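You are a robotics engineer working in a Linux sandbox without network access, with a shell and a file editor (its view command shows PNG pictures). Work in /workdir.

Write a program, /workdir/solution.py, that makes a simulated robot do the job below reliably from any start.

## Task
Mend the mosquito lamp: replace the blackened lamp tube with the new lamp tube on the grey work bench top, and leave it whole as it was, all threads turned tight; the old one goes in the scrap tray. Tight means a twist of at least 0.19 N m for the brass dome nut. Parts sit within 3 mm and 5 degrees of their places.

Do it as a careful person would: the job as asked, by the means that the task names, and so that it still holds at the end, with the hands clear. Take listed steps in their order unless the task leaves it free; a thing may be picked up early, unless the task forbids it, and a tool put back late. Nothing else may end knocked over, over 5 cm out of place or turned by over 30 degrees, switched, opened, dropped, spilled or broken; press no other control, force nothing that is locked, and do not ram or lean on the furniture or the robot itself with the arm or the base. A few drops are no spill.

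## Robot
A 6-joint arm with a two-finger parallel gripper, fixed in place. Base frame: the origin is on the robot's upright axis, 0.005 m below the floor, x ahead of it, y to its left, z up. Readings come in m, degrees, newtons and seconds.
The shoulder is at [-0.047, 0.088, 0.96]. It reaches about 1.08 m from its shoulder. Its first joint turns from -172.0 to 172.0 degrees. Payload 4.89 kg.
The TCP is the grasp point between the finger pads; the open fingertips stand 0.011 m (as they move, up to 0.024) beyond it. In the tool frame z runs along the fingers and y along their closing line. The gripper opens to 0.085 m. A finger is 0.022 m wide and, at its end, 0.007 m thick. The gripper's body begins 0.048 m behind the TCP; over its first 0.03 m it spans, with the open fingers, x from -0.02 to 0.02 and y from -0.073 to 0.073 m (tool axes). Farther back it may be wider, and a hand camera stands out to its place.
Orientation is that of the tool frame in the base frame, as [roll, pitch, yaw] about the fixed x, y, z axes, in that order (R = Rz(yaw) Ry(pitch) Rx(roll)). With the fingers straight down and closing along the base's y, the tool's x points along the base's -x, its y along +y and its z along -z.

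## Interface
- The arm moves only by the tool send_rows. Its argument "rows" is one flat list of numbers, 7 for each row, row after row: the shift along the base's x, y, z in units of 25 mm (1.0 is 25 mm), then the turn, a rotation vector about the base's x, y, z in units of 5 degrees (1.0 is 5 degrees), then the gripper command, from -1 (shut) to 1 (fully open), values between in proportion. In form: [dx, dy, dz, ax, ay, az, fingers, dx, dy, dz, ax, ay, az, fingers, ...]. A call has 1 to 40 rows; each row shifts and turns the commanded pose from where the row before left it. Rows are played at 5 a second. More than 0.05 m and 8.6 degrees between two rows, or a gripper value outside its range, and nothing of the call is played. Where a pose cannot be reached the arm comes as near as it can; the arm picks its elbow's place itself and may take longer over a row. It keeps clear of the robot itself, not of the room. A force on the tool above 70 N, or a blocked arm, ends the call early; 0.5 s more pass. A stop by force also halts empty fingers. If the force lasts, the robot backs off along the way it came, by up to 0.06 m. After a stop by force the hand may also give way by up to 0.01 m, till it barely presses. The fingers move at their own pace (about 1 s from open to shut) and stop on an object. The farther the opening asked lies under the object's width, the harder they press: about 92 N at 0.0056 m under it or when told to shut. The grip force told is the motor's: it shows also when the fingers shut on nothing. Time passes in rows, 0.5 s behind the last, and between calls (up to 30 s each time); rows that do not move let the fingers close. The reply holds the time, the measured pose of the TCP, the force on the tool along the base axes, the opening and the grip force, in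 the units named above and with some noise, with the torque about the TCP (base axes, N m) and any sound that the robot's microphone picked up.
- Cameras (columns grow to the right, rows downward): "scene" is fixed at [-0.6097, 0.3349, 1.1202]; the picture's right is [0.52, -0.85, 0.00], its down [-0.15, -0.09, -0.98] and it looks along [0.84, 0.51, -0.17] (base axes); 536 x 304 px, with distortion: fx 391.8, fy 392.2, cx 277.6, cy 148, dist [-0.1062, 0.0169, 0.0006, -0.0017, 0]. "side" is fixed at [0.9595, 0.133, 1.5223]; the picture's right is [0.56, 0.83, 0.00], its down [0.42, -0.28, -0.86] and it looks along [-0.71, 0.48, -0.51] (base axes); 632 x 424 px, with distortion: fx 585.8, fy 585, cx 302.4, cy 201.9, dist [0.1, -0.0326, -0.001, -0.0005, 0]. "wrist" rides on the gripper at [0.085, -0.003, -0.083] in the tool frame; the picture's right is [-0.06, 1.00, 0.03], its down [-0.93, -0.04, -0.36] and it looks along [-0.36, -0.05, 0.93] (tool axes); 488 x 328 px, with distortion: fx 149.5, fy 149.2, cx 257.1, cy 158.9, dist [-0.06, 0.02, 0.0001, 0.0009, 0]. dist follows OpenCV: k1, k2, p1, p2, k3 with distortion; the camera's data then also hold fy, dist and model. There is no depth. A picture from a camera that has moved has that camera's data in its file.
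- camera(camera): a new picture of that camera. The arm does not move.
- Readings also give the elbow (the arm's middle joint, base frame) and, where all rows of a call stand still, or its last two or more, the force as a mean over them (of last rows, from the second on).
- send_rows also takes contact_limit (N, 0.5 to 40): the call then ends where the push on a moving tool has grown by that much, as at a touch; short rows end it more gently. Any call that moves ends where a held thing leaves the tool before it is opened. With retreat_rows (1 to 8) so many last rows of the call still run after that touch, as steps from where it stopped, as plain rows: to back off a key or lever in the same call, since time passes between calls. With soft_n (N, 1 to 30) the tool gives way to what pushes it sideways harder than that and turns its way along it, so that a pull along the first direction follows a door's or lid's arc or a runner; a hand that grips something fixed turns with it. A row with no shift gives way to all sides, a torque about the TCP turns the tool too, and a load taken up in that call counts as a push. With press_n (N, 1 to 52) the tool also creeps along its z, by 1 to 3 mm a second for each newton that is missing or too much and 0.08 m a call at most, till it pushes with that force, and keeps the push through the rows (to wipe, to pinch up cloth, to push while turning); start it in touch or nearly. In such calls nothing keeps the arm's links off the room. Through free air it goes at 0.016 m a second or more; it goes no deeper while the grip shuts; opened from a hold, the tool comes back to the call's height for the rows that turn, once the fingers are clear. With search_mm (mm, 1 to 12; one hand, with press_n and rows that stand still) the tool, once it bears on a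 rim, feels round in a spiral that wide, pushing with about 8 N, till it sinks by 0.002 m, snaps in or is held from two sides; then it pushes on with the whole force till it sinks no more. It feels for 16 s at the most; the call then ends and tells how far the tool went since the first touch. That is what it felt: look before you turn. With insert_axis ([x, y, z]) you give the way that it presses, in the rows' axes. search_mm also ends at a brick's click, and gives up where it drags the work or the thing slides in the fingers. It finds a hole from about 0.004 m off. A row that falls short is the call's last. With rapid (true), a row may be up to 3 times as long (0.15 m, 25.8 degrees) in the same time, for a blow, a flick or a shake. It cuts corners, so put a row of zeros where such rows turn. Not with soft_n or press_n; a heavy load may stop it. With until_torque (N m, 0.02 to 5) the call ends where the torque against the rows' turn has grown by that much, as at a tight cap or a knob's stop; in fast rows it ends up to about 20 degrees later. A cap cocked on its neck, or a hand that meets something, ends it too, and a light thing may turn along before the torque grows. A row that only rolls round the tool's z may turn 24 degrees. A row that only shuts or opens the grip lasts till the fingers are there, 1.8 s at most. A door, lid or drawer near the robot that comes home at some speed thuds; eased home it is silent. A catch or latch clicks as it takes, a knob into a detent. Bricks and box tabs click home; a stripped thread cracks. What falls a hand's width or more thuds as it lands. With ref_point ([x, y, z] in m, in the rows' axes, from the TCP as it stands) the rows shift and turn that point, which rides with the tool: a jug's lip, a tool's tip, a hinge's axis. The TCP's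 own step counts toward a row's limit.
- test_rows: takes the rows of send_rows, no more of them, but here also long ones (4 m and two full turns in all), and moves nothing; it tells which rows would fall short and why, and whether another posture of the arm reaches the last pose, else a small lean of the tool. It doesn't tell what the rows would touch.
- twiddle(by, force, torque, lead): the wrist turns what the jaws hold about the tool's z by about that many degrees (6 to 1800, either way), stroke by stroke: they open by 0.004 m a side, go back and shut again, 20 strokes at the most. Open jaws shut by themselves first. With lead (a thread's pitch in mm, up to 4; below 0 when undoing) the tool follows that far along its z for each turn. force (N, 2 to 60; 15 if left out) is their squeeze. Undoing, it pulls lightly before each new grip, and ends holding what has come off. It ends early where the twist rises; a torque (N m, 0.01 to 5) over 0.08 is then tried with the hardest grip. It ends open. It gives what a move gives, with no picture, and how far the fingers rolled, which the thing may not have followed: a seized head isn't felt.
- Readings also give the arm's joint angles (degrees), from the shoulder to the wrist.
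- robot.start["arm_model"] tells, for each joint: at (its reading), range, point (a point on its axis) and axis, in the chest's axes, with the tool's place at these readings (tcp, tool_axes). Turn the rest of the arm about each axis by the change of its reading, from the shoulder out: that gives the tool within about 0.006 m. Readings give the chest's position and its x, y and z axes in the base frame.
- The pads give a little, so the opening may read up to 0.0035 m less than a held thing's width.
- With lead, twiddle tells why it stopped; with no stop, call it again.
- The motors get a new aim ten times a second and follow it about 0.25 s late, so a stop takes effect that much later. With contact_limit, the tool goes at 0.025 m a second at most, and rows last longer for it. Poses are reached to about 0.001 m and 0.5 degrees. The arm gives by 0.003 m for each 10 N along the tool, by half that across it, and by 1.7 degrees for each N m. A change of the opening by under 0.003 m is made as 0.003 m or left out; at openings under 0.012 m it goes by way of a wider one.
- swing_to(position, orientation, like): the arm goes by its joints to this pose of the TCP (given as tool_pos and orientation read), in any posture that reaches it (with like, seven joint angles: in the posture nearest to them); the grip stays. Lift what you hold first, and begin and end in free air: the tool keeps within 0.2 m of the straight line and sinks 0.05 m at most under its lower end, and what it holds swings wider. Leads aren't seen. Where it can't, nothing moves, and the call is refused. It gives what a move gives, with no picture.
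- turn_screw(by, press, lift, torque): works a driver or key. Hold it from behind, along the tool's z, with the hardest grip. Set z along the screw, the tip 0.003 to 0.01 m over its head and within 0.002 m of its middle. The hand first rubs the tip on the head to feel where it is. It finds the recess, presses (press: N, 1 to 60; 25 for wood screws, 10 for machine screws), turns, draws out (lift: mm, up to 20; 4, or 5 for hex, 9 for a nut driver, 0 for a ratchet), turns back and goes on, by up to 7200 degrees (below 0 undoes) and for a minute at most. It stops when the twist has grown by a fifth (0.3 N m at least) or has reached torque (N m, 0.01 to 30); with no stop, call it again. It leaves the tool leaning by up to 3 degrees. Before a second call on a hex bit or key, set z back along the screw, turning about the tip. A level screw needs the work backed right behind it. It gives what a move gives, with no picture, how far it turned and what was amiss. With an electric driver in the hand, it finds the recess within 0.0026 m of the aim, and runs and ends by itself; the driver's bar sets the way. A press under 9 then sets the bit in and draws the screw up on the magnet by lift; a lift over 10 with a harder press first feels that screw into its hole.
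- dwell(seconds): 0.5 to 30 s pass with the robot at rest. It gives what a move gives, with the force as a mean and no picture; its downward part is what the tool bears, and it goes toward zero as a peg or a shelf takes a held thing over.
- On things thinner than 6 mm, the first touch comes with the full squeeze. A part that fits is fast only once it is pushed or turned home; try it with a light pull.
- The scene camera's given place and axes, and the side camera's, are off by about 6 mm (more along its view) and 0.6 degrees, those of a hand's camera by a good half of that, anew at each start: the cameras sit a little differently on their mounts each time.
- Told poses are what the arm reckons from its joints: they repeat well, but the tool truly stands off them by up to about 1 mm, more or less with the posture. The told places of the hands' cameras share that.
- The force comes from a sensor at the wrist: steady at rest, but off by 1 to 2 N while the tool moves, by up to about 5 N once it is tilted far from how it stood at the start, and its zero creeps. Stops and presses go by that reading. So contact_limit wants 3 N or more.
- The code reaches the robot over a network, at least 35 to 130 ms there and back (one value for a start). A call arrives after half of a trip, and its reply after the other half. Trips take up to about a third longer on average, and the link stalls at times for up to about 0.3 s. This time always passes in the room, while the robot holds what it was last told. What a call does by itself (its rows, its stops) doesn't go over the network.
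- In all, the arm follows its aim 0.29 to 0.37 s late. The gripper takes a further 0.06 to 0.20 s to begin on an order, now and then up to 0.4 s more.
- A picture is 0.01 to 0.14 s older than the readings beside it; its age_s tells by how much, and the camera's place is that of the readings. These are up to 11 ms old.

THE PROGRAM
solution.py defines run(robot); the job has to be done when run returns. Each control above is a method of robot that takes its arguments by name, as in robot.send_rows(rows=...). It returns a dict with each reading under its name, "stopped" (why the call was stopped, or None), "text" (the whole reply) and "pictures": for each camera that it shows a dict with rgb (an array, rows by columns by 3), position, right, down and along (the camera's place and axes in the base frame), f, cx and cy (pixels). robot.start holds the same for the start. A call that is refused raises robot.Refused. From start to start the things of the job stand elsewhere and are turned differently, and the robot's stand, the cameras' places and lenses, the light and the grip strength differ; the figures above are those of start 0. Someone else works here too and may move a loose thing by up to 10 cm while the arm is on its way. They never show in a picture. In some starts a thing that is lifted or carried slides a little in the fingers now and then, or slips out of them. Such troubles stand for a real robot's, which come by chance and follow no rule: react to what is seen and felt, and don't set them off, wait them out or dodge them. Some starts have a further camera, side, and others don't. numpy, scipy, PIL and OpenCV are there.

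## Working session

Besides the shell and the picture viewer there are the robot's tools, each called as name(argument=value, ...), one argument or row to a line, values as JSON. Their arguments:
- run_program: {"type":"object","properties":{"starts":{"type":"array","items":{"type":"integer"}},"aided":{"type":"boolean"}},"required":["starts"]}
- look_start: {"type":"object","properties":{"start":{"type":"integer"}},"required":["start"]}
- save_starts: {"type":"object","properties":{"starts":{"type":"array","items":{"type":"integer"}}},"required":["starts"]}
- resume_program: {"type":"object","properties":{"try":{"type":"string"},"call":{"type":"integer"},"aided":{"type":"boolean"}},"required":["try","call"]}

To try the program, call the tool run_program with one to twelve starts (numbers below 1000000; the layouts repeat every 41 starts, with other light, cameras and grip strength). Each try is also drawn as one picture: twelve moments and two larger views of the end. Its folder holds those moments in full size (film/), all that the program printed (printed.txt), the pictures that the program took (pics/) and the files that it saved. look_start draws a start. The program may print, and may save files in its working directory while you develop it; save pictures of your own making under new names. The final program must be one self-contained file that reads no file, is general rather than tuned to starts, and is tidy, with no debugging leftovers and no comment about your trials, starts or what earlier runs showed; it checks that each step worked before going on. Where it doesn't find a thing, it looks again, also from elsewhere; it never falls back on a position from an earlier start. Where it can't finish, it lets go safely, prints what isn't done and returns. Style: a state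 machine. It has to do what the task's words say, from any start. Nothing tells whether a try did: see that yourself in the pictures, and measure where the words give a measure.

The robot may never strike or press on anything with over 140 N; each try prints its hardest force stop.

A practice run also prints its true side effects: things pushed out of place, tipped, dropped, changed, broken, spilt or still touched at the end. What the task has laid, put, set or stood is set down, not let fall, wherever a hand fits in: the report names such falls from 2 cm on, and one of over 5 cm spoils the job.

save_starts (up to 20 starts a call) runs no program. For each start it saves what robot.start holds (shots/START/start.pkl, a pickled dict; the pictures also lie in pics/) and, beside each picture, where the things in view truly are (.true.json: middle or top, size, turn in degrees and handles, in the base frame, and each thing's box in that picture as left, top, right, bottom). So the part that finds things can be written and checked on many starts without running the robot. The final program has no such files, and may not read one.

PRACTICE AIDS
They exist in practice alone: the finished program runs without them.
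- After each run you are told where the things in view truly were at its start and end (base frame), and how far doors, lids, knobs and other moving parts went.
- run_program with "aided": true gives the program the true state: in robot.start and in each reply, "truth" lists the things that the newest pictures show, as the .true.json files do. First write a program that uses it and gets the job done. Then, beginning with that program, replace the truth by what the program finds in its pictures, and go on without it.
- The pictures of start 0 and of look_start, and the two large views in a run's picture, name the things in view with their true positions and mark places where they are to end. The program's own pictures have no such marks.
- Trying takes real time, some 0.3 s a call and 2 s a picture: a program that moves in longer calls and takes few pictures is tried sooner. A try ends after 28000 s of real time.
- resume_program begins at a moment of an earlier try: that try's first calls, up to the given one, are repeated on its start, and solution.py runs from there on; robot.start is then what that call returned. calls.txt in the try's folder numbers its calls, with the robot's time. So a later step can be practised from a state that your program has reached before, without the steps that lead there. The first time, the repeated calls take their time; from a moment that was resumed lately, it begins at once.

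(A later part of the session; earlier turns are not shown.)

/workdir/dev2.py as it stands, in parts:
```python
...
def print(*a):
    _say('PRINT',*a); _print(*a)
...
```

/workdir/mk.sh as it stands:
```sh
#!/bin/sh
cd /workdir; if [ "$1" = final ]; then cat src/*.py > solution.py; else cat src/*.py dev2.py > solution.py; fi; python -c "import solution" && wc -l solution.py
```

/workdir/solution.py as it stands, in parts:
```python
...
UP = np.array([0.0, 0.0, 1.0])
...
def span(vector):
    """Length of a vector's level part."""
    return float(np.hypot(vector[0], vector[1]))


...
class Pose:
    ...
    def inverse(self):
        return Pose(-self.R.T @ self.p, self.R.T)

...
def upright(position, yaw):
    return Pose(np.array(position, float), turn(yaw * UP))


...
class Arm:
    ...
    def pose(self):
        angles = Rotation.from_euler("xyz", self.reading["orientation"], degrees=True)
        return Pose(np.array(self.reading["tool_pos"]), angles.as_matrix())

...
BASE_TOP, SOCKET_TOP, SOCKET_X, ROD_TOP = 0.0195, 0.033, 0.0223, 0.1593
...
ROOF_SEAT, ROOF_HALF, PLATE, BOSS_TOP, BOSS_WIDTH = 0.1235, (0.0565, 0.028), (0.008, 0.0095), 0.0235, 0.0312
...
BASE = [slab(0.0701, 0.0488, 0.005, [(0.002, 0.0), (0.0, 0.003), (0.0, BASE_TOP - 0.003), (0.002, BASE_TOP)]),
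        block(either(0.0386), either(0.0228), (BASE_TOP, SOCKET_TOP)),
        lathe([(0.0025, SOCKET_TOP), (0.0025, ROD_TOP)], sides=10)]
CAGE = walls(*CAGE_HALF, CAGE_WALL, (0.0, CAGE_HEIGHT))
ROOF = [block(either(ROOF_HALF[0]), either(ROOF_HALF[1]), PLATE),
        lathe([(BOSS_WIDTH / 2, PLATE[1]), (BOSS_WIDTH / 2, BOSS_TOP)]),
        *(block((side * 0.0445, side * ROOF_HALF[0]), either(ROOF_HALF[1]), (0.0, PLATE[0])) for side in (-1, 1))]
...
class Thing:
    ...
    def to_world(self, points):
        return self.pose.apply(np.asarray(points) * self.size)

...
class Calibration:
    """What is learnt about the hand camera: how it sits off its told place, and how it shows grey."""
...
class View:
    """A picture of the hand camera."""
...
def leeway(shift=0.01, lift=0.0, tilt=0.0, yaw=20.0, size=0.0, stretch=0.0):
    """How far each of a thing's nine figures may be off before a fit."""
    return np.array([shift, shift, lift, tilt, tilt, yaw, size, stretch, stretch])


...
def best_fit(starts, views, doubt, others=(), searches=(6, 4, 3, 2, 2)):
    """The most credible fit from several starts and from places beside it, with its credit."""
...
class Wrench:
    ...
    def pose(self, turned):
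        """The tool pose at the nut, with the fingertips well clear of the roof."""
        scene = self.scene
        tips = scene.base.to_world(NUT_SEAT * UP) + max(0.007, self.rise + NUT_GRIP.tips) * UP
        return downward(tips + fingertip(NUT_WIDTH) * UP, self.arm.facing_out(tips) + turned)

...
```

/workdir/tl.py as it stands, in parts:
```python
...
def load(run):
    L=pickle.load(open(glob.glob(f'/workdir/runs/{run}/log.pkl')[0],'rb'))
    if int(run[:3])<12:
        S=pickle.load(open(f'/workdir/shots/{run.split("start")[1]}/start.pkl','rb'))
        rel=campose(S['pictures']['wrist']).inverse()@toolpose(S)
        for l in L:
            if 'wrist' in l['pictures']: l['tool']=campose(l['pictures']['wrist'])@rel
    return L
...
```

```bash
cd /workdir && for s in 37 78 119 160; do echo == $s; grep "touch\|press\|search\|wrench\|SLID\|PRINT\|comes_off" runs/057_start$s/dev.txt | cut -c8-135; done | head -120
```

```text
== 37
#32     touch True None
#108     comes_off False
#120     comes_off True
#120   wrench undo None rise 6.0 axis 0.6 0.5 0.2 0.2 0.1 0.3 0.1 0.2 0.1 0.1 0.1 0.2 0.1 0.1 0.0 0.2 [ 0.17  0.01 -0.84] 20.9 E
#124     touch True bottom 1.1
#144     touch True bottom 0.4
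#161     touch True bottom -0.2
#187     touch True bottom 8.0
#219     touch True bottom 19.3 seat [0.1 -0.2 -0.6]
#220     press [0.24 0.41 3.62] [0.3 -0.2 -0.6]
#250     touch True bottom 33.0 seat [0.1 0.5 13.6]
#251     press [0.69 0.35 1.85] [-0.1 -0.1 11.1]
#252     search [0.62 0.19 3.03] [-0.2 -0.0 0.5]
#253     press [-5.7   3.55  3.56] [-0.1 0.0 0.6]
#286     touch True bottom 123.8 seat [-0.4 -1.0 0.7]
#287     press [0.7  1.77 3.15] [-0.2 -0.8 -0.4]
#321     touch True bottom 150.6 seat [-0.0 -0.8 -1.9]
#322     press [-2.64 -0.8   3.69] [0.2 -0.4 -1.9]
#397   wrench run_down True rise 0.9 axis 0.6 0.2 0.0 0.4 0.3 0.1 0.1 0.3 0.2 0.2 0.1 0.1 0.2 0.0 0.3 0.1 [0.2 0.6 0.7] 17.0 ERR
#427   wrench tighten 0.16 rise 0.9 axis 0.0 0.0 0.17 0.22 0.17 0.20 0.13 0.11 0.16 0.08 0.15 0.18 0.14 [ 0.92  1.05 -0.09] 0.0 
#460   wrench tighten 0.3 rise 0.9 axis 0.0 0.0 0.20 0.18 0.31 0.28 0.33 0.31 [ 0.23  1.07 -0.41] 0.1 ERR[-0.1 -0.9 0.1] yaw -0.
#466 PRINT The lamp is mended; its nut took a twist of 0.30 N m.
== 78
#32     touch True None
#106     comes_off False
#119     comes_off True
#119   wrench undo None rise 6.0 axis 0.1 0.2 0.1 0.0 0.1 0.3 0.0 0.2 0.0 0.1 0.2 0.2 0.0 0.2 0.0 0.2 [-0.68 -0.57 -0.78] 53.3 E
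#123     touch True bottom 1.3
#143     touch True bottom 0.6
#163     touch True bottom 0.0
#188     touch True bottom 8.5
#216   study new tube pic 40 0.59 0.53 0.54 0.54 0.43 0.40 0.41 0.41 ERR[0.4 -0.1 0.4] yaw 3.8 tilt 0.4/0 SLID [0.0 0.0 -0.0] [0
#222     touch True bottom 32.8 seat [0.3 0.1 12.9]
#228     touch True bottom 19.3 seat [-0.4 -0.0 -0.6]
#229     press [-0.85 -0.9   3.6 ] [-0.2 -0.1 -0.6]
#257     touch True bottom 19.5 seat [0.1 -0.2 0.1]
#258     press [-1.09  0.2   2.66] [0.0 -0.1 -0.0]
#259   study cage pic 48 0.55 0.71 0.70 0.46 0.53 0.53 0.56 0.47 ERR[0.1 -0.5 0.4] yaw -0.3 tilt 0.0/0 SLID [-0.9 0.3 2.4] [0.1 
#291     touch True bottom 123.5 seat [1.0 -0.3 0.4]
#292     press [-0.01  1.39  3.61] [0.7 -0.2 0.2]
#321     touch True bottom 150.8 seat [0.3 -0.1 -1.8]
#322     press [-0.59  2.54  3.23] [0.4 -0.5 -1.9]
#392   wrench run_down True rise 1.0 axis 0.0 0.2 0.3 0.4 0.1 0.2 0.5 0.0 0.2 0.1 0.0 0.1 0.0 0.1 0.0 0.2 [-0.4  0.3  0.3] 27.9 
#417   wrench tighten 0.33 rise 1.0 axis 0.2 0.3 0.04 0.11 0.22 0.16 0.32 0.34 [-0.78 -0.14 -0.22] 0.1 ERR[-0.1 0.1 -0.1] yaw 0.
#423 PRINT The lamp is mended; its nut took a twist of 0.33 N m.
== 119
#32     touch True None
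#108     comes_off False
#123     comes_off True
#123   wrench undo None rise 6.0 axis 0.2 0.1 0.6 0.8 0.0 0.1 0.1 0.1 0.0 0.2 0.1 0.1 0.0 0.4 0.1 0.4 [-0.26  0.77 -0.98] 37.7 E
#127     touch True bottom 1.3
#147     touch True bottom 0.6
#164     touch True bottom 0.0
#186   study blackened tube pic 33 0.54 0.73 0.72 0.70 0.58 0.46 0.44 0.41 ERR[1.3 -0.7 0.5] yaw 7.2 tilt 24.9/25 SLID [-0.0 -0.
#189     touch True bottom 8.4
#219     touch True bottom 19.3 seat [0.2 -0.3 -0.6]
#220     press [-0.77  0.13  3.48] [0.1 -0.7 -0.6]
#251     touch True bottom 19.7 seat [-0.3 0.1 0.3]
#252     press [-0.17  1.55  3.2 ] [-0.2 0.3 0.2]
#285     touch True bottom 130.2 seat [0.3 -0.4 7.2]
#286     press [0.36 1.9  1.49] [0.2 -0.5 0.8]
#317     touch True bottom 152.3 seat [0.1 0.2 -0.0]
#318     press [-0.04  4.07  2.84] [0.2 0.5 -1.7]
#394   wrench run_down True rise 1.0 axis 0.1 0.3 0.3 0.1 0.3 0.1 0.3 0.1 0.2 0.1 0.3 0.1 0.2 0.0 0.2 0.0 [0.6 2.  0.8] 18.4 ERR
#427   wrench tighten 0.23 rise 1.0 axis 0.1 0.1 -0.01 0.16 -0.02 -0.07 0.20 0.22 0.28 -0.04 0.21 0.24 0.22 [-0.66  1.2  -0.41] 
#453   wrench tighten 0.36 rise 1.0 axis 0.4 0.2 0.20 0.50 0.22 0.36 0.48 [-0.3   1.51 -1.37] 0.0 ERR[0.1 -0.5 -0.4] yaw -0.0 ti
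#459 PRINT The lamp is mended; its nut took a twist of 0.36 N m.
== 160
#32     touch True None
#105     comes_off False
#120     comes_off True
#120   wrench undo None rise 6.0 axis 0.1 0.1 0.3 0.2 0.2 0.1 0.1 0.0 0.2 0.1 0.1 0.1 0.1 0.1 0.1 0.5 [ 0.2  -0.21 -0.67] 80.5 E
#124     touch True bottom 0.9
#141     touch True bottom 0.4
#158     touch True bottom 0.0
#184     touch True bottom 8.1
#216     touch True bottom 33.0 seat [-0.7 0.5 13.1]
#220     touch True bottom 33.1 seat [-1.1 -0.0 13.2]
#226     touch True bottom 19.6 seat [0.6 -0.4 -0.3]
#227     press [-0.03 -0.32  3.49] [0.7 -0.6 -0.3]
#255     touch True bottom 33.1 seat [-0.1 -0.2 13.7]
#256     press [ 0.21 -0.65  3.35] [0.1 -0.2 13.5]
#257     search [-0.48  0.07  1.64] [-0.1 0.1 0.2]
#258     press [ 0.46 -0.17  3.33] [-0.1 0.0 0.1]
#290     touch True bottom 123.3 seat [0.4 -0.4 0.4]
#291     press [0.12 1.31 3.38] [0.3 -0.4 0.1]
#321     touch True bottom 150.7 seat [0.3 -0.4 -1.5]
#322     press [0.48 3.27 3.24] [0.3 -0.5 -1.6]
#394   wrench run_down True rise 1.0 axis 0.1 0.2 0.3 0.2 0.5 0.1 0.1 0.2 0.2 0.2 0.2 0.1 0.2 0.1 0.3 0.1 [-0.9 -0.5  0.6] 31.8 
#426   wrench tighten 0.39 rise 1.0 axis 0.2 0.0 0.00 0.11 0.21 0.27 0.24 0.27 0.34 0.25 0.37 0.41 [-0.19 -0.5  -0.32] 0.0 ERR[0
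#432 PRINT The lamp is mended; its nut took a twist of 0.39 N m.
```

View /workdir/runs/055_start31/film.png

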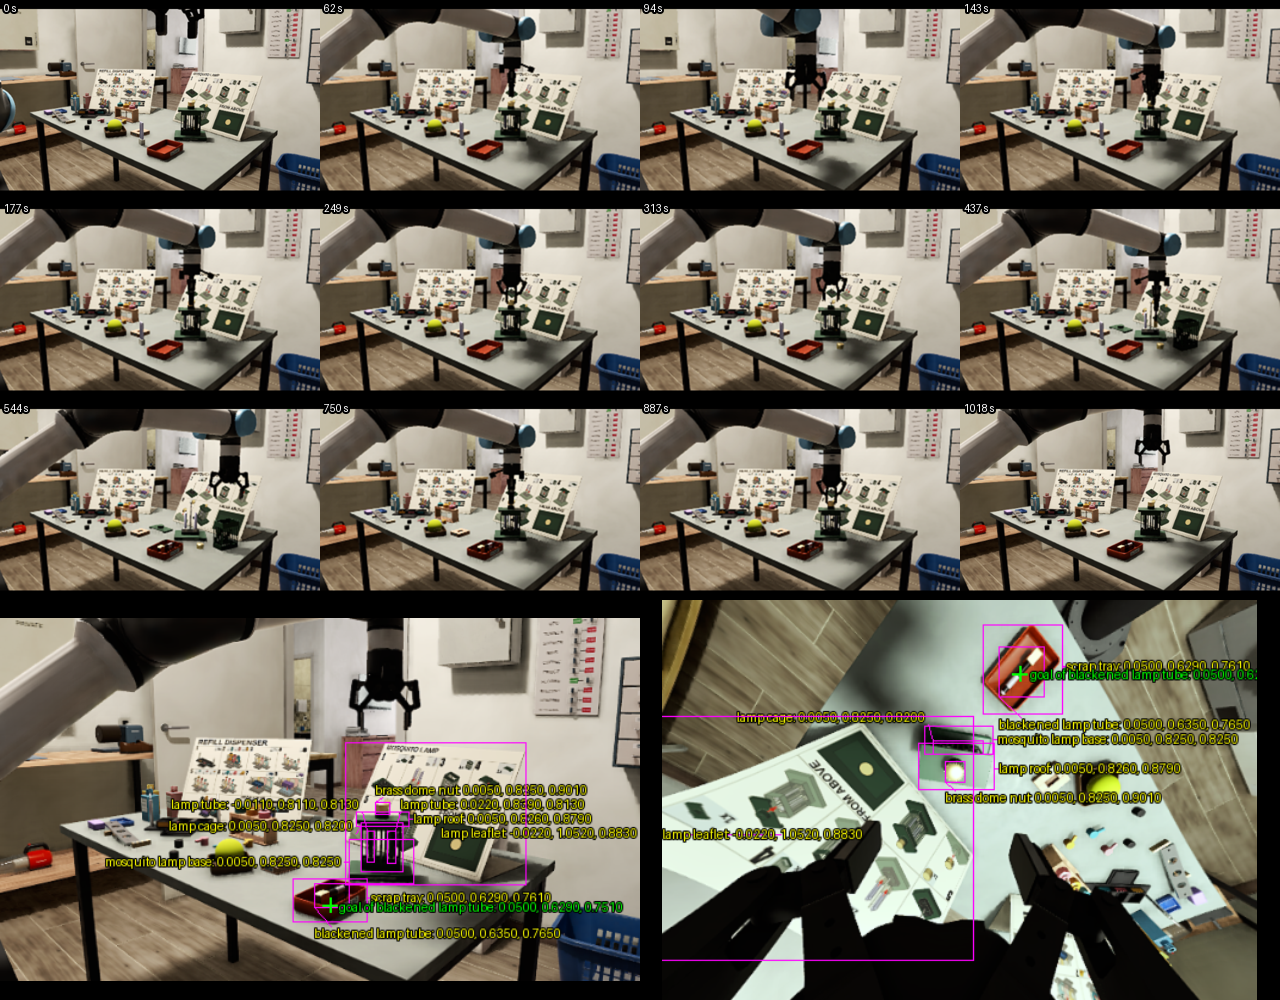

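```bash
cd /workdir && grep -h "wrench run_down" runs/04[5-8]_*/dev.txt runs/05[2-7]_*/dev.txt 2>/dev/null | awk '{print $5,$7}' | sort | uniq -c | tr '\n' ';'; echo; rm -rf src_bak_057; cp -r src src_bak_057; ./mk.sh final && tail -3 solution.py && md5sum solution.py && grep -c "DEV\|_say\|pickle" solution.py
```

```text
     29 True 0.0;      3 True 0.1;      1 True 0.3;      3 True 0.4;      1 True 0.5;      1 True 0.6;      2 True 0.7;      2 True 0.8;      4 True 0.9;      5 True 1.0;      1 True 1.1;
1859 solution.py

def run(robot):
    Repair(robot).run()
dc3a8b30b3f4d7b54c593f17491e1466  solution.py
0
```

run_program(
  starts=[400,401,402,403,404,405,406,407,408,409,410,411],
)

```text
start 400: the program ran to its end; ended at 978 s after 457 calls; force stops 0; side effects: none; picture: runs/058_start400/film.png
truly, at the start (base frame, m): mosquito lamp base middle [0.005, 0.825, 0.825], turned 41.0 degrees; lamp tube middle [-0.076, 0.618, 0.794], turned 74.0 degrees; lamp tube middle [-0.011, 0.811, 0.813], turned 41.0 degrees; lamp cage middle [0.005, 0.825, 0.82], turned 41.0 degrees; lamp roof middle [0.005, 0.825, 0.879], turned 41.0 degrees; brass dome nut middle [0.005, 0.825, 0.901], turned -158.0 degrees; blackened lamp tube middle [0.022, 0.84, 0.813], turned 41.0 degrees; scrap tray top [0.05, 0.63, 0.751], turned 100.0 degrees; scrap tray middle [0.05, 0.63, 0.761], turned 100.0 degrees; tennis ball middle [-0.262, 0.607, 0.784], turned -24.0 degrees; brown lost property dish middle [-0.262, 0.607, 0.759], turned -24.0 degrees
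truly, at the end (base frame, m): mosquito lamp base middle [0.005, 0.826, 0.825], turned 41.0 degrees; lamp tube middle [0.022, 0.84, 0.813], turned -139.0 degrees; lamp tube middle [-0.011, 0.811, 0.813], turned 41.0 degrees; lamp cage middle [0.005, 0.826, 0.82], turned 42.0 degrees; lamp roof middle [0.006, 0.826, 0.879], turned 44.0 degrees; brass dome nut middle [0.005, 0.826, 0.901], turned 34.0 degrees; blackened lamp tube middle [0.05, 0.634, 0.758], turned -82.0 degrees; scrap tray top [0.05, 0.627, 0.751], turned 100.0 degrees; lamp leaflet middle [-0.022, 1.052, 0.883], turned -5.0 degrees; scrap tray middle [0.05, 0.627, 0.761], turned 100.0 degrees
The lamp is mended; its nut took a twist of 0.39 N m.

start 401: the program ran to its end; ended at 1085 s after 476 calls; force stops 0; side effects: none; picture: runs/058_start401/film.png
truly, at the start (base frame, m): mosquito lamp base middle [0.366, 0.577, 0.816], turned -50.0 degrees; lamp tube middle [0.269, 0.545, 0.784], turned 51.0 degrees; lamp tube middle [0.351, 0.595, 0.803], turned -50.0 degrees; lamp cage middle [0.366, 0.577, 0.81], turned -50.0 degrees; lamp roof middle [0.366, 0.577, 0.871], turned -50.0 degrees; brass dome nut middle [0.366, 0.577, 0.893], turned -50.0 degrees; blackened lamp tube middle [0.38, 0.56, 0.803], turned -50.0 degrees; scrap tray top [0.443, 0.737, 0.739], turned -10.0 degrees; tennis ball middle [0.059, 0.703, 0.772], turned -18.0 degrees; brown lost property dish middle [0.059, 0.703, 0.748], turned -18.0 degrees
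truly, at the end (base frame, m): mosquito lamp base middle [0.366, 0.577, 0.816], turned -50.0 degrees; lamp tube middle [0.38, 0.559, 0.803], turned 129.0 degrees; lamp tube middle [0.351, 0.595, 0.803], turned -50.0 degrees; lamp cage middle [0.366, 0.577, 0.81], turned -50.0 degrees; lamp roof middle [0.365, 0.577, 0.871], turned -50.0 degrees; brass dome nut middle [0.366, 0.577, 0.893], turned 179.0 degrees; blackened lamp tube middle [0.45, 0.733, 0.747], turned -10.0 degrees; scrap tray top [0.443, 0.737, 0.739], turned -10.0 degrees; scrap tray middle [0.443, 0.737, 0.75], turned -10.0 degrees; tennis ball middle [0.059, 0.703, 0.772], turned -18.0 degrees
fit_nut: the dome nut is not where it was
The lamp is mended; its nut took a twist of 0.38 N m.

start 402: the program ran to its end; ended at 1025 s after 500 calls; force stops 0; side effects: none; picture: runs/058_start402/film.png
truly, at the start (base frame, m): mosquito lamp base middle [0.442, 0.568, 0.814], turned -50.0 degrees; lamp tube middle [0.309, 0.568, 0.783], turned -118.0 degrees; lamp tube middle [0.428, 0.585, 0.802], turned -50.0 degrees; lamp cage middle [0.442, 0.568, 0.809], turned -50.0 degrees; lamp roof middle [0.442, 0.568, 0.867], turned -50.0 degrees; brass dome nut middle [0.442, 0.568, 0.888], turned -50.0 degrees; blackened lamp tube middle [0.456, 0.551, 0.802], turned -50.0 degrees; scrap tray top [0.551, 0.4, 0.741], turned -91.0 degrees; scrap tray middle [0.551, 0.4, 0.75], turned -91.0 degrees
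truly, at the end (base frame, m): mosquito lamp base middle [0.442, 0.568, 0.814], turned -50.0 degrees; lamp tube middle [0.457, 0.552, 0.802], turned -51.0 degrees; lamp tube middle [0.428, 0.585, 0.802], turned -50.0 degrees; lamp cage middle [0.443, 0.568, 0.809], turned -50.0 degrees; lamp roof middle [0.442, 0.568, 0.867], turned -50.0 degrees; brass dome nut middle [0.442, 0.568, 0.888], turned -75.0 degrees; blackened lamp tube middle [0.551, 0.403, 0.748], turned 89.0 degrees; scrap tray top [0.552, 0.399, 0.741], turned -91.0 degrees; scrap tray middle [0.552, 0.399, 0.75], turned -91.0 degrees; lamp leaflet middle [0.723, 0.684, 0.86], turned -23.0 degrees; yellow pump head middle [0.309, 0.764, 0.748], turned 7.0 degrees; pink pump middle [0.343, 0.885, 0.799], turned -44.0 degrees; tennis ball middle [0.18, 0.714, 0.774], turned -22.0 degrees; brown lost property dish middle [0.18, 0.714, 0.75], turned -22.0 degrees
The lamp is mended; its nut took a twist of 0.33 N m.

start 403: the program ran to its end; ended at 1026 s after 482 calls; force stops 0; side effects: none; picture: runs/058_start403/film.png
truly, at the start (base frame, m): mosquito lamp base middle [0.374, 0.646, 0.809], turned 42.0 degrees; lamp tube middle [0.372, 0.506, 0.778], turned 153.0 degrees; lamp tube middle [0.358, 0.631, 0.797], turned 42.0 degrees; lamp cage middle [0.374, 0.646, 0.804], turned 42.0 degrees; lamp roof middle [0.374, 0.646, 0.863], turned 42.0 degrees; brass dome nut middle [0.374, 0.646, 0.885], turned 42.0 degrees; blackened lamp tube middle [0.39, 0.66, 0.797], turned 42.0 degrees; scrap tray top [0.578, 0.586, 0.736], turned -14.0 degrees
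truly, at the end (base frame, m): mosquito lamp base middle [0.373, 0.646, 0.809], turned 43.0 degrees; lamp tube middle [0.39, 0.661, 0.797], turned -137.0 degrees; lamp tube middle [0.357, 0.631, 0.797], turned 43.0 degrees; lamp cage middle [0.372, 0.646, 0.804], turned 43.0 degrees; lamp roof middle [0.374, 0.646, 0.863], turned 43.0 degrees; brass dome nut middle [0.373, 0.646, 0.885], turned 4.0 degrees; blackened lamp tube middle [0.585, 0.583, 0.743], turned 166.0 degrees; scrap tray top [0.577, 0.586, 0.736], turned -14.0 degrees; scrap tray middle [0.577, 0.586, 0.746], turned -14.0 degrees; lamp leaflet middle [0.501, 0.942, 0.866], turned -29.0 degrees; tennis ball middle [0.096, 0.709, 0.768], turned -34.0 degrees; brown lost property dish middle [0.096, 0.709, 0.744], turned -34.0 degrees
The lamp is mended; its nut took a twist of 0.26 N m.

start 404: the program ran to its end; ended at 1104 s after 513 calls; force stops 0; side effects: none; picture: runs/058_start404/film.png
truly, at the start (base frame, m): mosquito lamp base middle [0.01, 0.797, 0.812], turned 19.0 degrees; lamp tube middle [-0.116, 0.897, 0.781], turned 62.0 degrees; lamp tube middle [-0.011, 0.79, 0.8], turned 19.0 degrees; lamp cage middle [0.01, 0.797, 0.807], turned 19.0 degrees; lamp roof middle [0.01, 0.797, 0.867], turned 19.0 degrees; brass dome nut middle [0.01, 0.797, 0.889], turned 19.0 degrees; blackened lamp tube middle [0.031, 0.805, 0.8], turned 19.0 degrees; scrap tray top [0.203, 0.793, 0.738], turned -10.0 degrees; tennis ball middle [-0.276, 0.659, 0.77], turned -5.0 degrees; brown lost property dish middle [-0.276, 0.659, 0.746], turned -5.0 degrees; thumb nut middle [-0.435, 0.628, 0.744], turned 46.0 degrees; thumb nut middle [-0.38, 0.711, 0.744], turned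 3.0 degrees
truly, at the end (base frame, m): mosquito lamp base middle [0.01, 0.797, 0.812], turned 19.0 degrees; lamp tube middle [0.031, 0.804, 0.8], turned -160.0 degrees; lamp tube middle [-0.011, 0.79, 0.8], turned 19.0 degrees; lamp cage middle [0.009, 0.797, 0.807], turned 19.0 degrees; lamp roof middle [0.01, 0.797, 0.867], turned 20.0 degrees; brass dome nut middle [0.01, 0.797, 0.889], turned 40.0 degrees; blackened lamp tube middle [0.209, 0.787, 0.745], turned 177.0 degrees; scrap tray top [0.197, 0.793, 0.738], turned -9.0 degrees; lamp leaflet middle [0.069, 1.065, 0.863], turned -6.0 degrees; scrap tray middle [0.197, 0.793, 0.748], turned -9.0 degrees; tennis ball middle [-0.276, 0.659, 0.77], turned -5.0 degrees
The lamp is mended; its nut took a twist of 0.31 N m.

start 405: the program ran to its end; ended at 922 s after 431 calls; force stops 0; side effects: none; picture: runs/058_start405/film.png
truly, at the start (base frame, m): mosquito lamp base middle [0.212, 0.845, 0.812], turned 1.0 degrees; lamp tube middle [0.309, 0.723, 0.78], turned -13.0 degrees; lamp tube middle [0.19, 0.844, 0.8], turned 1.0 degrees; lamp cage middle [0.212, 0.845, 0.807], turned 1.0 degrees; lamp roof middle [0.212, 0.845, 0.867], turned 1.0 degrees; brass dome nut middle [0.212, 0.845, 0.889], turned 104.0 degrees; blackened lamp tube middle [0.235, 0.845, 0.8], turned 1.0 degrees; scrap tray top [0.432, 0.786, 0.737], turned -8.0 degrees; tennis ball middle [-0.088, 0.743, 0.77], turned -46.0 degrees; brown lost property dish middle [-0.088, 0.743, 0.745], turned -46.0 degrees
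truly, at the end (base frame, m): mosquito lamp base middle [0.212, 0.845, 0.812], turned 1.0 degrees; lamp tube middle [0.235, 0.845, 0.8], turned -178.0 degrees; lamp tube middle [0.19, 0.844, 0.8], turned 1.0 degrees; lamp cage middle [0.212, 0.845, 0.807], turned 1.0 degrees; lamp roof middle [0.212, 0.845, 0.866], turned 1.0 degrees; brass dome nut middle [0.212, 0.845, 0.888], turned 118.0 degrees; blackened lamp tube middle [0.429, 0.786, 0.744], turned 172.0 degrees; scrap tray top [0.433, 0.786, 0.737], turned -8.0 degrees; lamp leaflet middle [0.329, 1.077, 0.872], turned -11.0 degrees; scrap tray middle [0.433, 0.786, 0.748], turned -8.0 degrees; pink pump middle [-0.125, 0.94, 0.795], turned -10.0 degrees; tennis ball middle [-0.088, 0.743, 0.77], turned -46.0 degrees; yellow pump head middle [-0.105, 0.879, 0.744], turned -28.0 degrees
The lamp is mended; its nut took a twist of 0.27 N m.

start 406: the program ran to its end; ended at 962 s after 432 calls; force stops 0; side effects: none; picture: runs/058_start406/film.png
truly, at the start (base frame, m): mosquito lamp base middle [0.287, 0.865, 0.829], turned -40.0 degrees; lamp tube middle [0.189, 0.755, 0.797], turned 161.0 degrees; lamp tube middle [0.27, 0.88, 0.817], turned -40.0 degrees; lamp cage middle [0.287, 0.865, 0.823], turned -40.0 degrees; lamp roof middle [0.287, 0.865, 0.884], turned -40.0 degrees; brass dome nut middle [0.287, 0.865, 0.905], turned -40.0 degrees; blackened lamp tube middle [0.305, 0.851, 0.817], turned -40.0 degrees; scrap tray top [0.472, 0.617, 0.754], turned -122.0 degrees; scrap tray middle [0.472, 0.617, 0.764], turned -122.0 degrees
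truly, at the end (base frame, m): mosquito lamp base middle [0.288, 0.864, 0.829], turned -40.0 degrees; lamp tube middle [0.305, 0.85, 0.817], turned -40.0 degrees; lamp tube middle [0.271, 0.879, 0.817], turned -40.0 degrees; lamp cage middle [0.288, 0.863, 0.823], turned -40.0 degrees; lamp roof middle [0.288, 0.864, 0.884], turned -39.0 degrees; brass dome nut middle [0.288, 0.864, 0.905], turned -16.0 degrees; blackened lamp tube middle [0.476, 0.622, 0.761], turned 57.0 degrees; scrap tray top [0.472, 0.617, 0.754], turned -122.0 degrees; pink pump middle [0.145, 1.004, 0.814], turned -34.0 degrees; yellow pump head middle [0.143, 0.912, 0.761], turned -3.0 degrees; lamp leaflet middle [0.544, 0.894, 0.882], turned -33.0 degrees; tennis ball middle [0.074, 0.79, 0.786], turned -25.0 degrees; yellow pump middle [0.098, 1.035, 0.814], turned -34.0 degrees; brown lost property dish middle [0.074, 0.79, 0.762], turned -25.0 degrees; teal pump head middle [0.079, 0.931, 0.761], turned 7.0 degrees; teal pump middle [0.052, 1.066, 0.814], turned -34.0 degrees
The lamp is mended; its nut took a twist of 0.32 N m.

start 407: the program ran to its end; ended at 982 s after 494 calls; force stops 0; side effects: none; picture: runs/058_start407/film.png
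truly, at the start (base frame, m): mosquito lamp base middle [0.489, 0.539, 0.82], turned -48.0 degrees; lamp tube middle [0.586, 0.682, 0.787], turned -153.0 degrees; lamp tube middle [0.474, 0.556, 0.807], turned -48.0 degrees; lamp cage middle [0.489, 0.539, 0.814], turned -48.0 degrees; lamp roof middle [0.489, 0.539, 0.876], turned -48.0 degrees; brass dome nut middle [0.489, 0.539, 0.9], turned -133.0 degrees; blackened lamp tube middle [0.505, 0.522, 0.807], turned -48.0 degrees; scrap tray top [0.672, 0.513, 0.743], turned -136.0 degrees; tennis ball middle [0.283, 0.72, 0.776], turned 5.0 degrees; brown lost property dish middle [0.283, 0.72, 0.752], turned 5.0 degrees; thumb nut middle [0.17, 0.757, 0.749], turned -38.0 degrees; teal pump head middle [0.186, 0.82, 0.749], turned -72.0 degrees; yellow pump head middle [0.294, 0.829, 0.749], turned -38.0 degrees; thumb nut middle [0.133, 0.86, 0.749], turned -78.0 degrees
truly, at the end (base frame, m): mosquito lamp base middle [0.489, 0.538, 0.82], turned -48.0 degrees; lamp tube middle [0.505, 0.521, 0.807], turned -48.0 degrees; lamp tube middle [0.474, 0.555, 0.807], turned -48.0 degrees; lamp cage middle [0.489, 0.539, 0.814], turned -48.0 degrees; lamp roof middle [0.489, 0.538, 0.876], turned -48.0 degrees; brass dome nut middle [0.489, 0.538, 0.898], turned -91.0 degrees; blackened lamp tube middle [0.668, 0.509, 0.75], turned -136.0 degrees; scrap tray top [0.672, 0.513, 0.743], turned -136.0 degrees; scrap tray middle [0.672, 0.513, 0.753], turned -136.0 degrees; tennis ball middle [0.283, 0.72, 0.776], turned 5.0 degrees; brown lost property dish middle [0.283, 0.72, 0.752], turned 5.0 degrees; lamp leaflet middle [0.736, 0.806, 0.877], turned -53.0 degrees
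The lamp is mended; its nut took a twist of 0.32 N m.

start 408: the program ran to its end; ended at 1036 s after 462 calls; force stops 0; side effects: none; picture: runs/058_start408/film.png
truly, at the start (base frame, m): mosquito lamp base middle [0.122, 0.788, 0.825], turned 17.0 degrees; lamp tube middle [-0.002, 0.732, 0.792], turned 148.0 degrees; lamp tube middle [0.101, 0.781, 0.812], turned 17.0 degrees; lamp cage middle [0.122, 0.788, 0.819], turned 17.0 degrees; lamp roof middle [0.122, 0.788, 0.881], turned 17.0 degrees; brass dome nut middle [0.122, 0.788, 0.903], turned -53.0 degrees; blackened lamp tube middle [0.144, 0.794, 0.812], turned 17.0 degrees; scrap tray top [0.232, 0.945, 0.748], turned -5.0 degrees; tennis ball middle [-0.2, 0.754, 0.781], turned -2.0 degrees; brown lost property dish middle [-0.2, 0.754, 0.757], turned -2.0 degrees
truly, at the end (base frame, m): mosquito lamp base middle [0.122, 0.788, 0.825], turned 17.0 degrees; lamp tube middle [0.144, 0.795, 0.812], turned -163.0 degrees; lamp tube middle [0.101, 0.781, 0.812], turned 17.0 degrees; lamp cage middle [0.122, 0.787, 0.819], turned 17.0 degrees; lamp roof middle [0.122, 0.788, 0.88], turned 18.0 degrees; brass dome nut middle [0.122, 0.788, 0.903], turned -69.0 degrees; blackened lamp tube middle [0.229, 0.942, 0.755], turned 168.0 degrees; scrap tray top [0.232, 0.945, 0.748], turned -5.0 degrees; scrap tray middle [0.232, 0.945, 0.758], turned -5.0 degrees; lamp leaflet middle [-0.058, 1.072, 0.872], turned -8.0 degrees; tennis ball middle [-0.2, 0.754, 0.781], turned -2.0 degrees
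The lamp is mended; its nut took a twist of 0.32 N m.

start 409: the program ran to its end; ended at 1026 s after 486 calls; force stops 0; side effects: none; picture: runs/058_start409/film.png
truly, at the start (base frame, m): mosquito lamp base middle [0.501, 0.609, 0.811], turned -25.0 degrees; lamp tube middle [0.499, 0.759, 0.78], turned -45.0 degrees; lamp tube middle [0.481, 0.619, 0.799], turned -25.0 degrees; lamp cage middle [0.501, 0.609, 0.806], turned -25.0 degrees; lamp roof middle [0.501, 0.609, 0.866], turned -25.0 degrees; brass dome nut middle [0.501, 0.609, 0.888], turned -25.0 degrees; blackened lamp tube middle [0.522, 0.6, 0.799], turned -25.0 degrees; scrap tray top [0.722, 0.58, 0.736], turned -46.0 degrees
truly, at the end (base frame, m): mosquito lamp base middle [0.502, 0.609, 0.811], turned -25.0 degrees; lamp tube middle [0.522, 0.6, 0.799], turned -25.0 degrees; lamp tube middle [0.482, 0.619, 0.799], turned -25.0 degrees; lamp cage middle [0.502, 0.609, 0.806], turned -27.0 degrees; lamp roof middle [0.502, 0.61, 0.866], turned -30.0 degrees; brass dome nut middle [0.502, 0.609, 0.888], turned -85.0 degrees; blackened lamp tube middle [0.729, 0.571, 0.743], turned 134.0 degrees; scrap tray top [0.722, 0.58, 0.736], turned -46.0 degrees; scrap tray middle [0.722, 0.58, 0.745], turned -46.0 degrees; tennis ball middle [0.294, 0.787, 0.769], turned -52.0 degrees; lamp leaflet middle [0.689, 0.895, 0.873], turned -34.0 degrees; brown lost property dish middle [0.294, 0.787, 0.745], turned -52.0 degrees
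The lamp is mended; its nut took a twist of 0.33 N m.

start 410: the program ran to its end; ended at 1081 s after 475 calls; force stops 0; side effects: none; picture: runs/058_start410/film.png
truly, at the start (base frame, m): mosquito lamp base middle [0.078, 0.703, 0.825], turned -35.0 degrees; lamp tube middle [-0.016, 0.925, 0.793], turned 175.0 degrees; lamp tube middle [0.059, 0.716, 0.812], turned -35.0 degrees; lamp cage middle [0.078, 0.703, 0.819], turned -35.0 degrees; lamp roof middle [0.078, 0.703, 0.88], turned -35.0 degrees; brass dome nut middle [0.078, 0.703, 0.903], turned 88.0 degrees; blackened lamp tube middle [0.096, 0.69, 0.812], turned -35.0 degrees; scrap tray top [0.222, 0.839, 0.749], turned 0.0 degrees; tennis ball middle [-0.208, 0.721, 0.782], turned -59.0 degrees; brown lost property dish middle [-0.208, 0.721, 0.758], turned -59.0 degrees
truly, at the end (base frame, m): mosquito lamp base middle [0.078, 0.703, 0.825], turned -35.0 degrees; lamp tube middle [0.096, 0.691, 0.812], turned -35.0 degrees; lamp tube middle [0.059, 0.716, 0.812], turned -35.0 degrees; lamp cage middle [0.078, 0.703, 0.819], turned -35.0 degrees; lamp roof middle [0.078, 0.704, 0.88], turned -35.0 degrees; brass dome nut middle [0.078, 0.703, 0.902], turned 85.0 degrees; blackened lamp tube middle [0.229, 0.838, 0.756], turned -1.0 degrees; scrap tray top [0.222, 0.839, 0.749], turned 0.0 degrees; scrap tray middle [0.222, 0.839, 0.758], turned 0.0 degrees; tennis ball middle [-0.208, 0.721, 0.782], turned -59.0 degrees; brown lost property dish middle [-0.208, 0.721, 0.758], turned -59.0 degrees
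The lamp is mended; its nut took a twist of 0.31 N m.

start 411: the program ran to its end; ended at 1006 s after 429 calls; force stops 0; side effects: none; picture: runs/058_start411/film.png
truly, at the start (base frame, m): mosquito lamp base middle [0.534, 0.682, 0.821], turned -69.0 degrees; lamp tube middle [0.507, 0.872, 0.79], turned 71.0 degrees; lamp tube middle [0.526, 0.703, 0.809], turned -69.0 degrees; lamp cage middle [0.534, 0.682, 0.816], turned -69.0 degrees; lamp roof middle [0.534, 0.682, 0.876], turned -69.0 degrees; brass dome nut middle [0.534, 0.682, 0.899], turned 63.0 degrees; blackened lamp tube middle [0.542, 0.661, 0.809], turned -69.0 degrees; scrap tray top [0.753, 0.599, 0.747], turned -38.0 degrees
truly, at the end (base frame, m): mosquito lamp base middle [0.534, 0.682, 0.821], turned -69.0 degrees; lamp tube middle [0.542, 0.661, 0.809], turned 112.0 degrees; lamp tube middle [0.526, 0.703, 0.809], turned -69.0 degrees; lamp cage middle [0.535, 0.682, 0.816], turned -68.0 degrees; lamp roof middle [0.534, 0.682, 0.876], turned -69.0 degrees; brass dome nut middle [0.534, 0.682, 0.897], turned 166.0 degrees; blackened lamp tube middle [0.748, 0.601, 0.754], turned -38.0 degrees; scrap tray top [0.757, 0.596, 0.747], turned -37.0 degrees; tennis ball middle [0.335, 0.781, 0.78], turned -18.0 degrees; brown lost property dish middle [0.335, 0.781, 0.755], turned -18.0 degrees; scrap tray middle [0.757, 0.596, 0.757], turned -37.0 degrees; lamp leaflet middle [0.735, 0.936, 0.868], turned -33.0 degrees
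The lamp is mended; its nut took a twist of 0.30 N m.
```

```bash
cd /workdir && ls runs/058_start409 && ls runs/058_start409/pics | tail -40 | tr '\n' ' ' && cat $(ls runs/058_start409/pics/*.json | tail -1) | head -c 900; echo; sed -n '1,3p' runs/058_start409/calls.txt | cut -c1-250; cat t47.py
```

```text
calls.txt
film
film.png
pics
printed.txt
solution.py
342_wrist.json 342_wrist.png 344_wrist.json 344_wrist.png 346_wrist.json 346_wrist.png 349_wrist.json 349_wrist.png 360_wrist.json 360_wrist.png 363_wrist.json 363_wrist.png 371_wrist.json 371_wrist.png 376_wrist.json 376_wrist.png 378_wrist.json 378_wrist.png 381_wrist.json 381_wrist.png 384_wrist.json 384_wrist.png 393_wrist.json 393_wrist.png 396_wrist.json 396_wrist.png 405_wrist.json 405_wrist.png 409_wrist.json 409_wrist.png 411_wrist.json 411_wrist.png 497_wrist.json 497_wrist.png 532_wrist.json 532_wrist.png 534_wrist.json 534_wrist.png 535_wrist.json 535_wrist.png {"position": [0.5115, 0.5298, 1.0204], "right": [-0.9996, 0.0005, -0.0274], "down": [-0.0106, 0.9143, 0.4048], "along": [0.0253, 0.405, -0.9139], "f": 188.6, "cx": 255.7, "cy": 162.4, "fy": 188.4, "dist": [-0.0858, 0.016, -0.0017, 0.0012, 0], "model": "radial", "age_s": 0.038}
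1 4.7 s send_rows
2 4.8 s camera
3 8.3 s send_rows
import glob,sys,collections,numpy as np
C=collections.defaultdict(collections.Counter)
for p in sys.argv[1:]:
  for r in sorted(glob.glob('runs/'+p)):
    try: t=open(r+'/dev.txt').read()
    except: continue
    if 'is mended' not in t or ' END ' not in t: continue
    E=eval(t.split(' END ')[1]); D={}
    for n,c,y,ti in E: D.setdefault(n,[]).append((np.array(c),y))
    if 'p base' not in D: continue
    b=D['p base'][0]
    for n in ('p cage','p roof','p tube'):
        for c,y in D.get(n,[]):
            if np.hypot(*(c-b[0])[:2])<0.03: C[n][round((y-b[1]+90)%180-90)]+=1
            if n!='p tube': C[n+' mm'][round(1e3*np.hypot(*(c-b[0])[:2]),1)]+=1
for n in C: print(n,sorted((float(k),v) for k,v in C[n].items()))
```

```bash
cd /workdir && cat > t67.py <<'E'
import glob,pickle,numpy as np,sys
w=lambda a:(a+90)%180-90
for d in sorted(sum((glob.glob('runs/%s_*'%r) for r in sys.argv[1:]),[])):
    try: L=pickle.load(open(d+'/log.pkl','rb'))
    except Exception: continue
    seq=[]
    for i,e in enumerate(L):
        T={t['name']:t for t in e.get('truth',[]) if 'centre' in t}
        if all(k in T for k in ('mosquito lamp base','lamp roof','lamp cage')) and e['tag'] in ('fit_roof','fit_nut','run_nut_down','tighten_nut','inspect'):
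            b,r,c=T['mosquito lamp base'],T['lamp roof'],T['lamp cage']
            if np.hypot(*(np.array(b['centre'])-r['centre'])[:2])<0.01:
                v=(w(r['yaw']-b['yaw']),w(c['yaw']-b['yaw']))
                if not seq or seq[-1][1]!=v: seq.append((e['tag'][:8]+('H' if e['held']=='roof' else '')+str(i),v))
    if seq and max(abs(v[0]) for _,v in seq[-2:])>=2: print(d[5:],' '.join('%s:%d/%d'%(t,*v) for t,v in seq))
E
python t67.py 039 040 041 042 043 044 045 047 048 053 057
```

```text
039_start270 fit_roofH53:1/0 run_nut_91:-2/-1 fit_nut97:-1/0 run_nut_115:-4/-1 fit_nut121:-1/1
040_start173 fit_roofH53:-1/0 fit_roofH54:0/0 fit_nut68:6/1 fit_nut72:14/1
041_start190 fit_roofH69:1/0 fit_roofH70:0/0 fit_nut83:-1/0 fit_nut88:-2/0
042_start252 fit_roofH68:1/1 fit_roofH70:4/1
043_start288 fit_roofH58:0/0 fit_roofH60:-2/0 fit_roof61:-1/1
045_start297 fit_roofH53:0/0 fit_roofH54:1/0 fit_roofH55:2/0 fit_roof56:1/0
047_start309 fit_roofH58:0/0 fit_roofH60:3/0 fit_roof61:0/-1
047_start310 fit_roofH58:0/-1 fit_roofH60:-2/-1 fit_roof61:1/1
048_start328 fit_roofH58:-7/0 fit_roofH59:0/0 fit_nut67:2/0 tighten_71:2/-1
048_start329 fit_roofH58:0/0 fit_roofH59:4/0 fit_roofH60:0/0
```

```bash
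cd /workdir && cat > t68.py <<'E'
import glob,json,sys,numpy as np
from PIL import Image
from solution import *
d=sys.argv[1]; x,y,z,yaw,s=map(float,sys.argv[2:7])
cam=Pose(np.array([0.085,-0.003,-0.083]),Rotation.from_matrix(np.column_stack([[0,1,0],[-0.93,0,-0.37],[-0.37,0,0.93]])).as_matrix())
C=Calibration(); V=[]
for f in sorted(glob.glob(d+'/pics/*_wrist.json'))[-26:]:
    j=json.load(open(f)); j['rgb']=np.array(Image.open(f[:-4]+'png').convert('RGB'))
    told=Pose(np.array(j['position']),Rotation.from_matrix(np.column_stack([j['right'],j['down'],j['along']])).as_matrix())
    tool=told@cam.inverse(); v=View(j,tool,0.045,C)
    base=Thing('b',BASE,'green',upright((x,y,z),yaw),np.ones(3)*s)
    cage=Thing('c',CAGE,'green',upright(base.to_world(BASE_TOP*UP),yaw),base.size)
    roof=Thing('r',ROOF,'green',upright(base.to_world(ROOF_SEAT*UP),yaw),base.size)
    out=[]
    for t in (base,roof):
        o=[q for q in (base,cage,roof) if q is not t]
        sc,r=best_fit([t],[v],leeway(shift=0.005,yaw=10),o)
        out.append('%s %.2f yaw %.1f'%(t.name,sc,r.pose.yaw) if r else '-')
    print(f[-14:-11],'tool-lamp %.0f z %.0f'%(1e3*span(tool.p-base.pose.p),1e3*(tool.p[2]-z)),*out)
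E
python t68.py runs/058_start409 0.502 0.609 0.732 -25 0.99; echo; python t68.py runs/058_start400 0.005 0.826 0.747 41 0.98
```

```text
308 tool-lamp 139 z 209 b 0.67 yaw -24.9 r 0.30 yaw -25.0
310 tool-lamp 131 z 209 b 0.58 yaw -27.3 r 0.30 yaw -21.3
313 tool-lamp 131 z 148 b 0.57 yaw -25.3 r 0.25 yaw -26.1
326 tool-lamp 13 z 293 b 0.58 yaw -25.0 r 0.47 yaw -25.5
329 tool-lamp 12 z 146 b 0.76 yaw -25.1 r 0.43 yaw -24.9
337 tool-lamp 12 z 118 b 0.76 yaw -25.2 r 0.36 yaw -25.3
342 tool-lamp 12 z 214 b 0.74 yaw -25.1 r 0.58 yaw -25.2
344 tool-lamp 128 z 210 b 0.77 yaw -25.0 r 0.46 yaw -25.0
346 tool-lamp 140 z 209 b 0.67 yaw -25.1 r 0.32 yaw -21.0
349 tool-lamp 153 z 67 b 0.80 yaw -25.0 -
360 tool-lamp 12 z 232 b 0.51 yaw -27.4 r 0.36 yaw -24.4
363 tool-lamp 12 z 206 b 0.55 yaw -27.5 r 0.42 yaw -25.3
371 tool-lamp 12 z 159 b 0.53 yaw -27.6 r 0.51 yaw -24.2
376 tool-lamp 12 z 218 b 0.55 yaw -27.7 r 0.59 yaw -29.7
378 tool-lamp 162 z 209 b 0.45 yaw -29.2 r 0.43 yaw -30.2
381 tool-lamp 171 z 209 b 0.64 yaw -24.8 r 0.49 yaw -30.1
384 tool-lamp 170 z 64 b 0.51 yaw -25.2 -
393 tool-lamp 12 z 224 b 0.50 yaw -27.6 r 0.64 yaw -29.8
396 tool-lamp 12 z 203 b 0.65 yaw -25.0 r 0.56 yaw -29.9
405 tool-lamp 12 z 181 b 0.47 yaw -27.6 r 0.52 yaw -29.9
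409 tool-lamp 12 z 218 b 0.54 yaw -27.7 r 0.58 yaw -29.9
411 tool-lamp 12 z 219 b 0.53 yaw -27.4 r 0.57 yaw -29.5
497 tool-lamp 13 z 220 b 0.60 yaw -24.6 r 0.52 yaw -30.3
532 tool-lamp 12 z 209 b 0.68 yaw -25.1 r 0.58 yaw -29.4
534 tool-lamp 12 z 209 b 0.55 yaw -27.2 r 0.58 yaw -29.7
535 tool-lamp 12 z 209 b 0.55 yaw -27.2 r 0.59 yaw -29.7

281 tool-lamp 152 z 207 b 0.62 yaw 41.3 r 0.25 yaw 46.2
283 tool-lamp 155 z 207 b 0.82 yaw 41.5 r 0.54 yaw 45.9
287 tool-lamp 149 z 145 b 0.40 yaw 35.2 r 0.21 yaw 45.5
296 tool-lamp 11 z 290 b 0.69 yaw 41.9 r 0.48 yaw 41.7
300 tool-lamp 12 z 144 b 0.62 yaw 41.6 r 0.44 yaw 41.6
308 tool-lamp 12 z 115 b 0.62 yaw 41.3 r 0.30 yaw 40.3
312 tool-lamp 11 z 212 b 0.78 yaw 41.1 r 0.67 yaw 41.4
314 tool-lamp 185 z 207 b 0.60 yaw 41.6 r 0.27 yaw 37.1
316 tool-lamp 185 z 207 b 0.61 yaw 40.6 r 0.54 yaw 40.9
320 tool-lamp 189 z 65 b 0.44 yaw 41.8 -
329 tool-lamp 13 z 230 b 0.58 yaw 39.1 r 0.34 yaw 39.7
332 tool-lamp 13 z 202 b 0.56 yaw 38.9 r 0.44 yaw 42.0
338 tool-lamp 13 z 156 b 0.53 yaw 38.8 r 0.25 yaw 39.0
343 tool-lamp 13 z 215 b 0.55 yaw 38.9 r 0.56 yaw 41.8
345 tool-lamp 111 z 206 b 0.55 yaw 40.7 r 0.70 yaw 42.6
347 tool-lamp 102 z 206 b 0.51 yaw 43.4 r 0.65 yaw 42.4
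351 tool-lamp 110 z 62 b 0.54 yaw 45.0 -
360 tool-lamp 12 z 222 b 0.74 yaw 42.0 r 0.65 yaw 42.3
363 tool-lamp 12 z 198 b 0.67 yaw 42.1 r 0.62 yaw 42.4
371 tool-lamp 13 z 177 b 0.63 yaw 42.1 r 0.63 yaw 42.2
376 tool-lamp 12 z 216 b 0.65 yaw 42.1 r 0.61 yaw 42.4
378 tool-lamp 13 z 217 b 0.53 yaw 39.0 r 0.57 yaw 41.9
476 tool-lamp 13 z 218 b 0.52 yaw 39.2 r 0.63 yaw 44.0
503 tool-lamp 12 z 206 b 0.71 yaw 41.3 r 0.57 yaw 43.6
505 tool-lamp 13 z 207 b 0.54 yaw 39.1 r 0.49 yaw 43.4
506 tool-lamp 13 z 207 b 0.54 yaw 39.1 r 0.49 yaw 43.4
```

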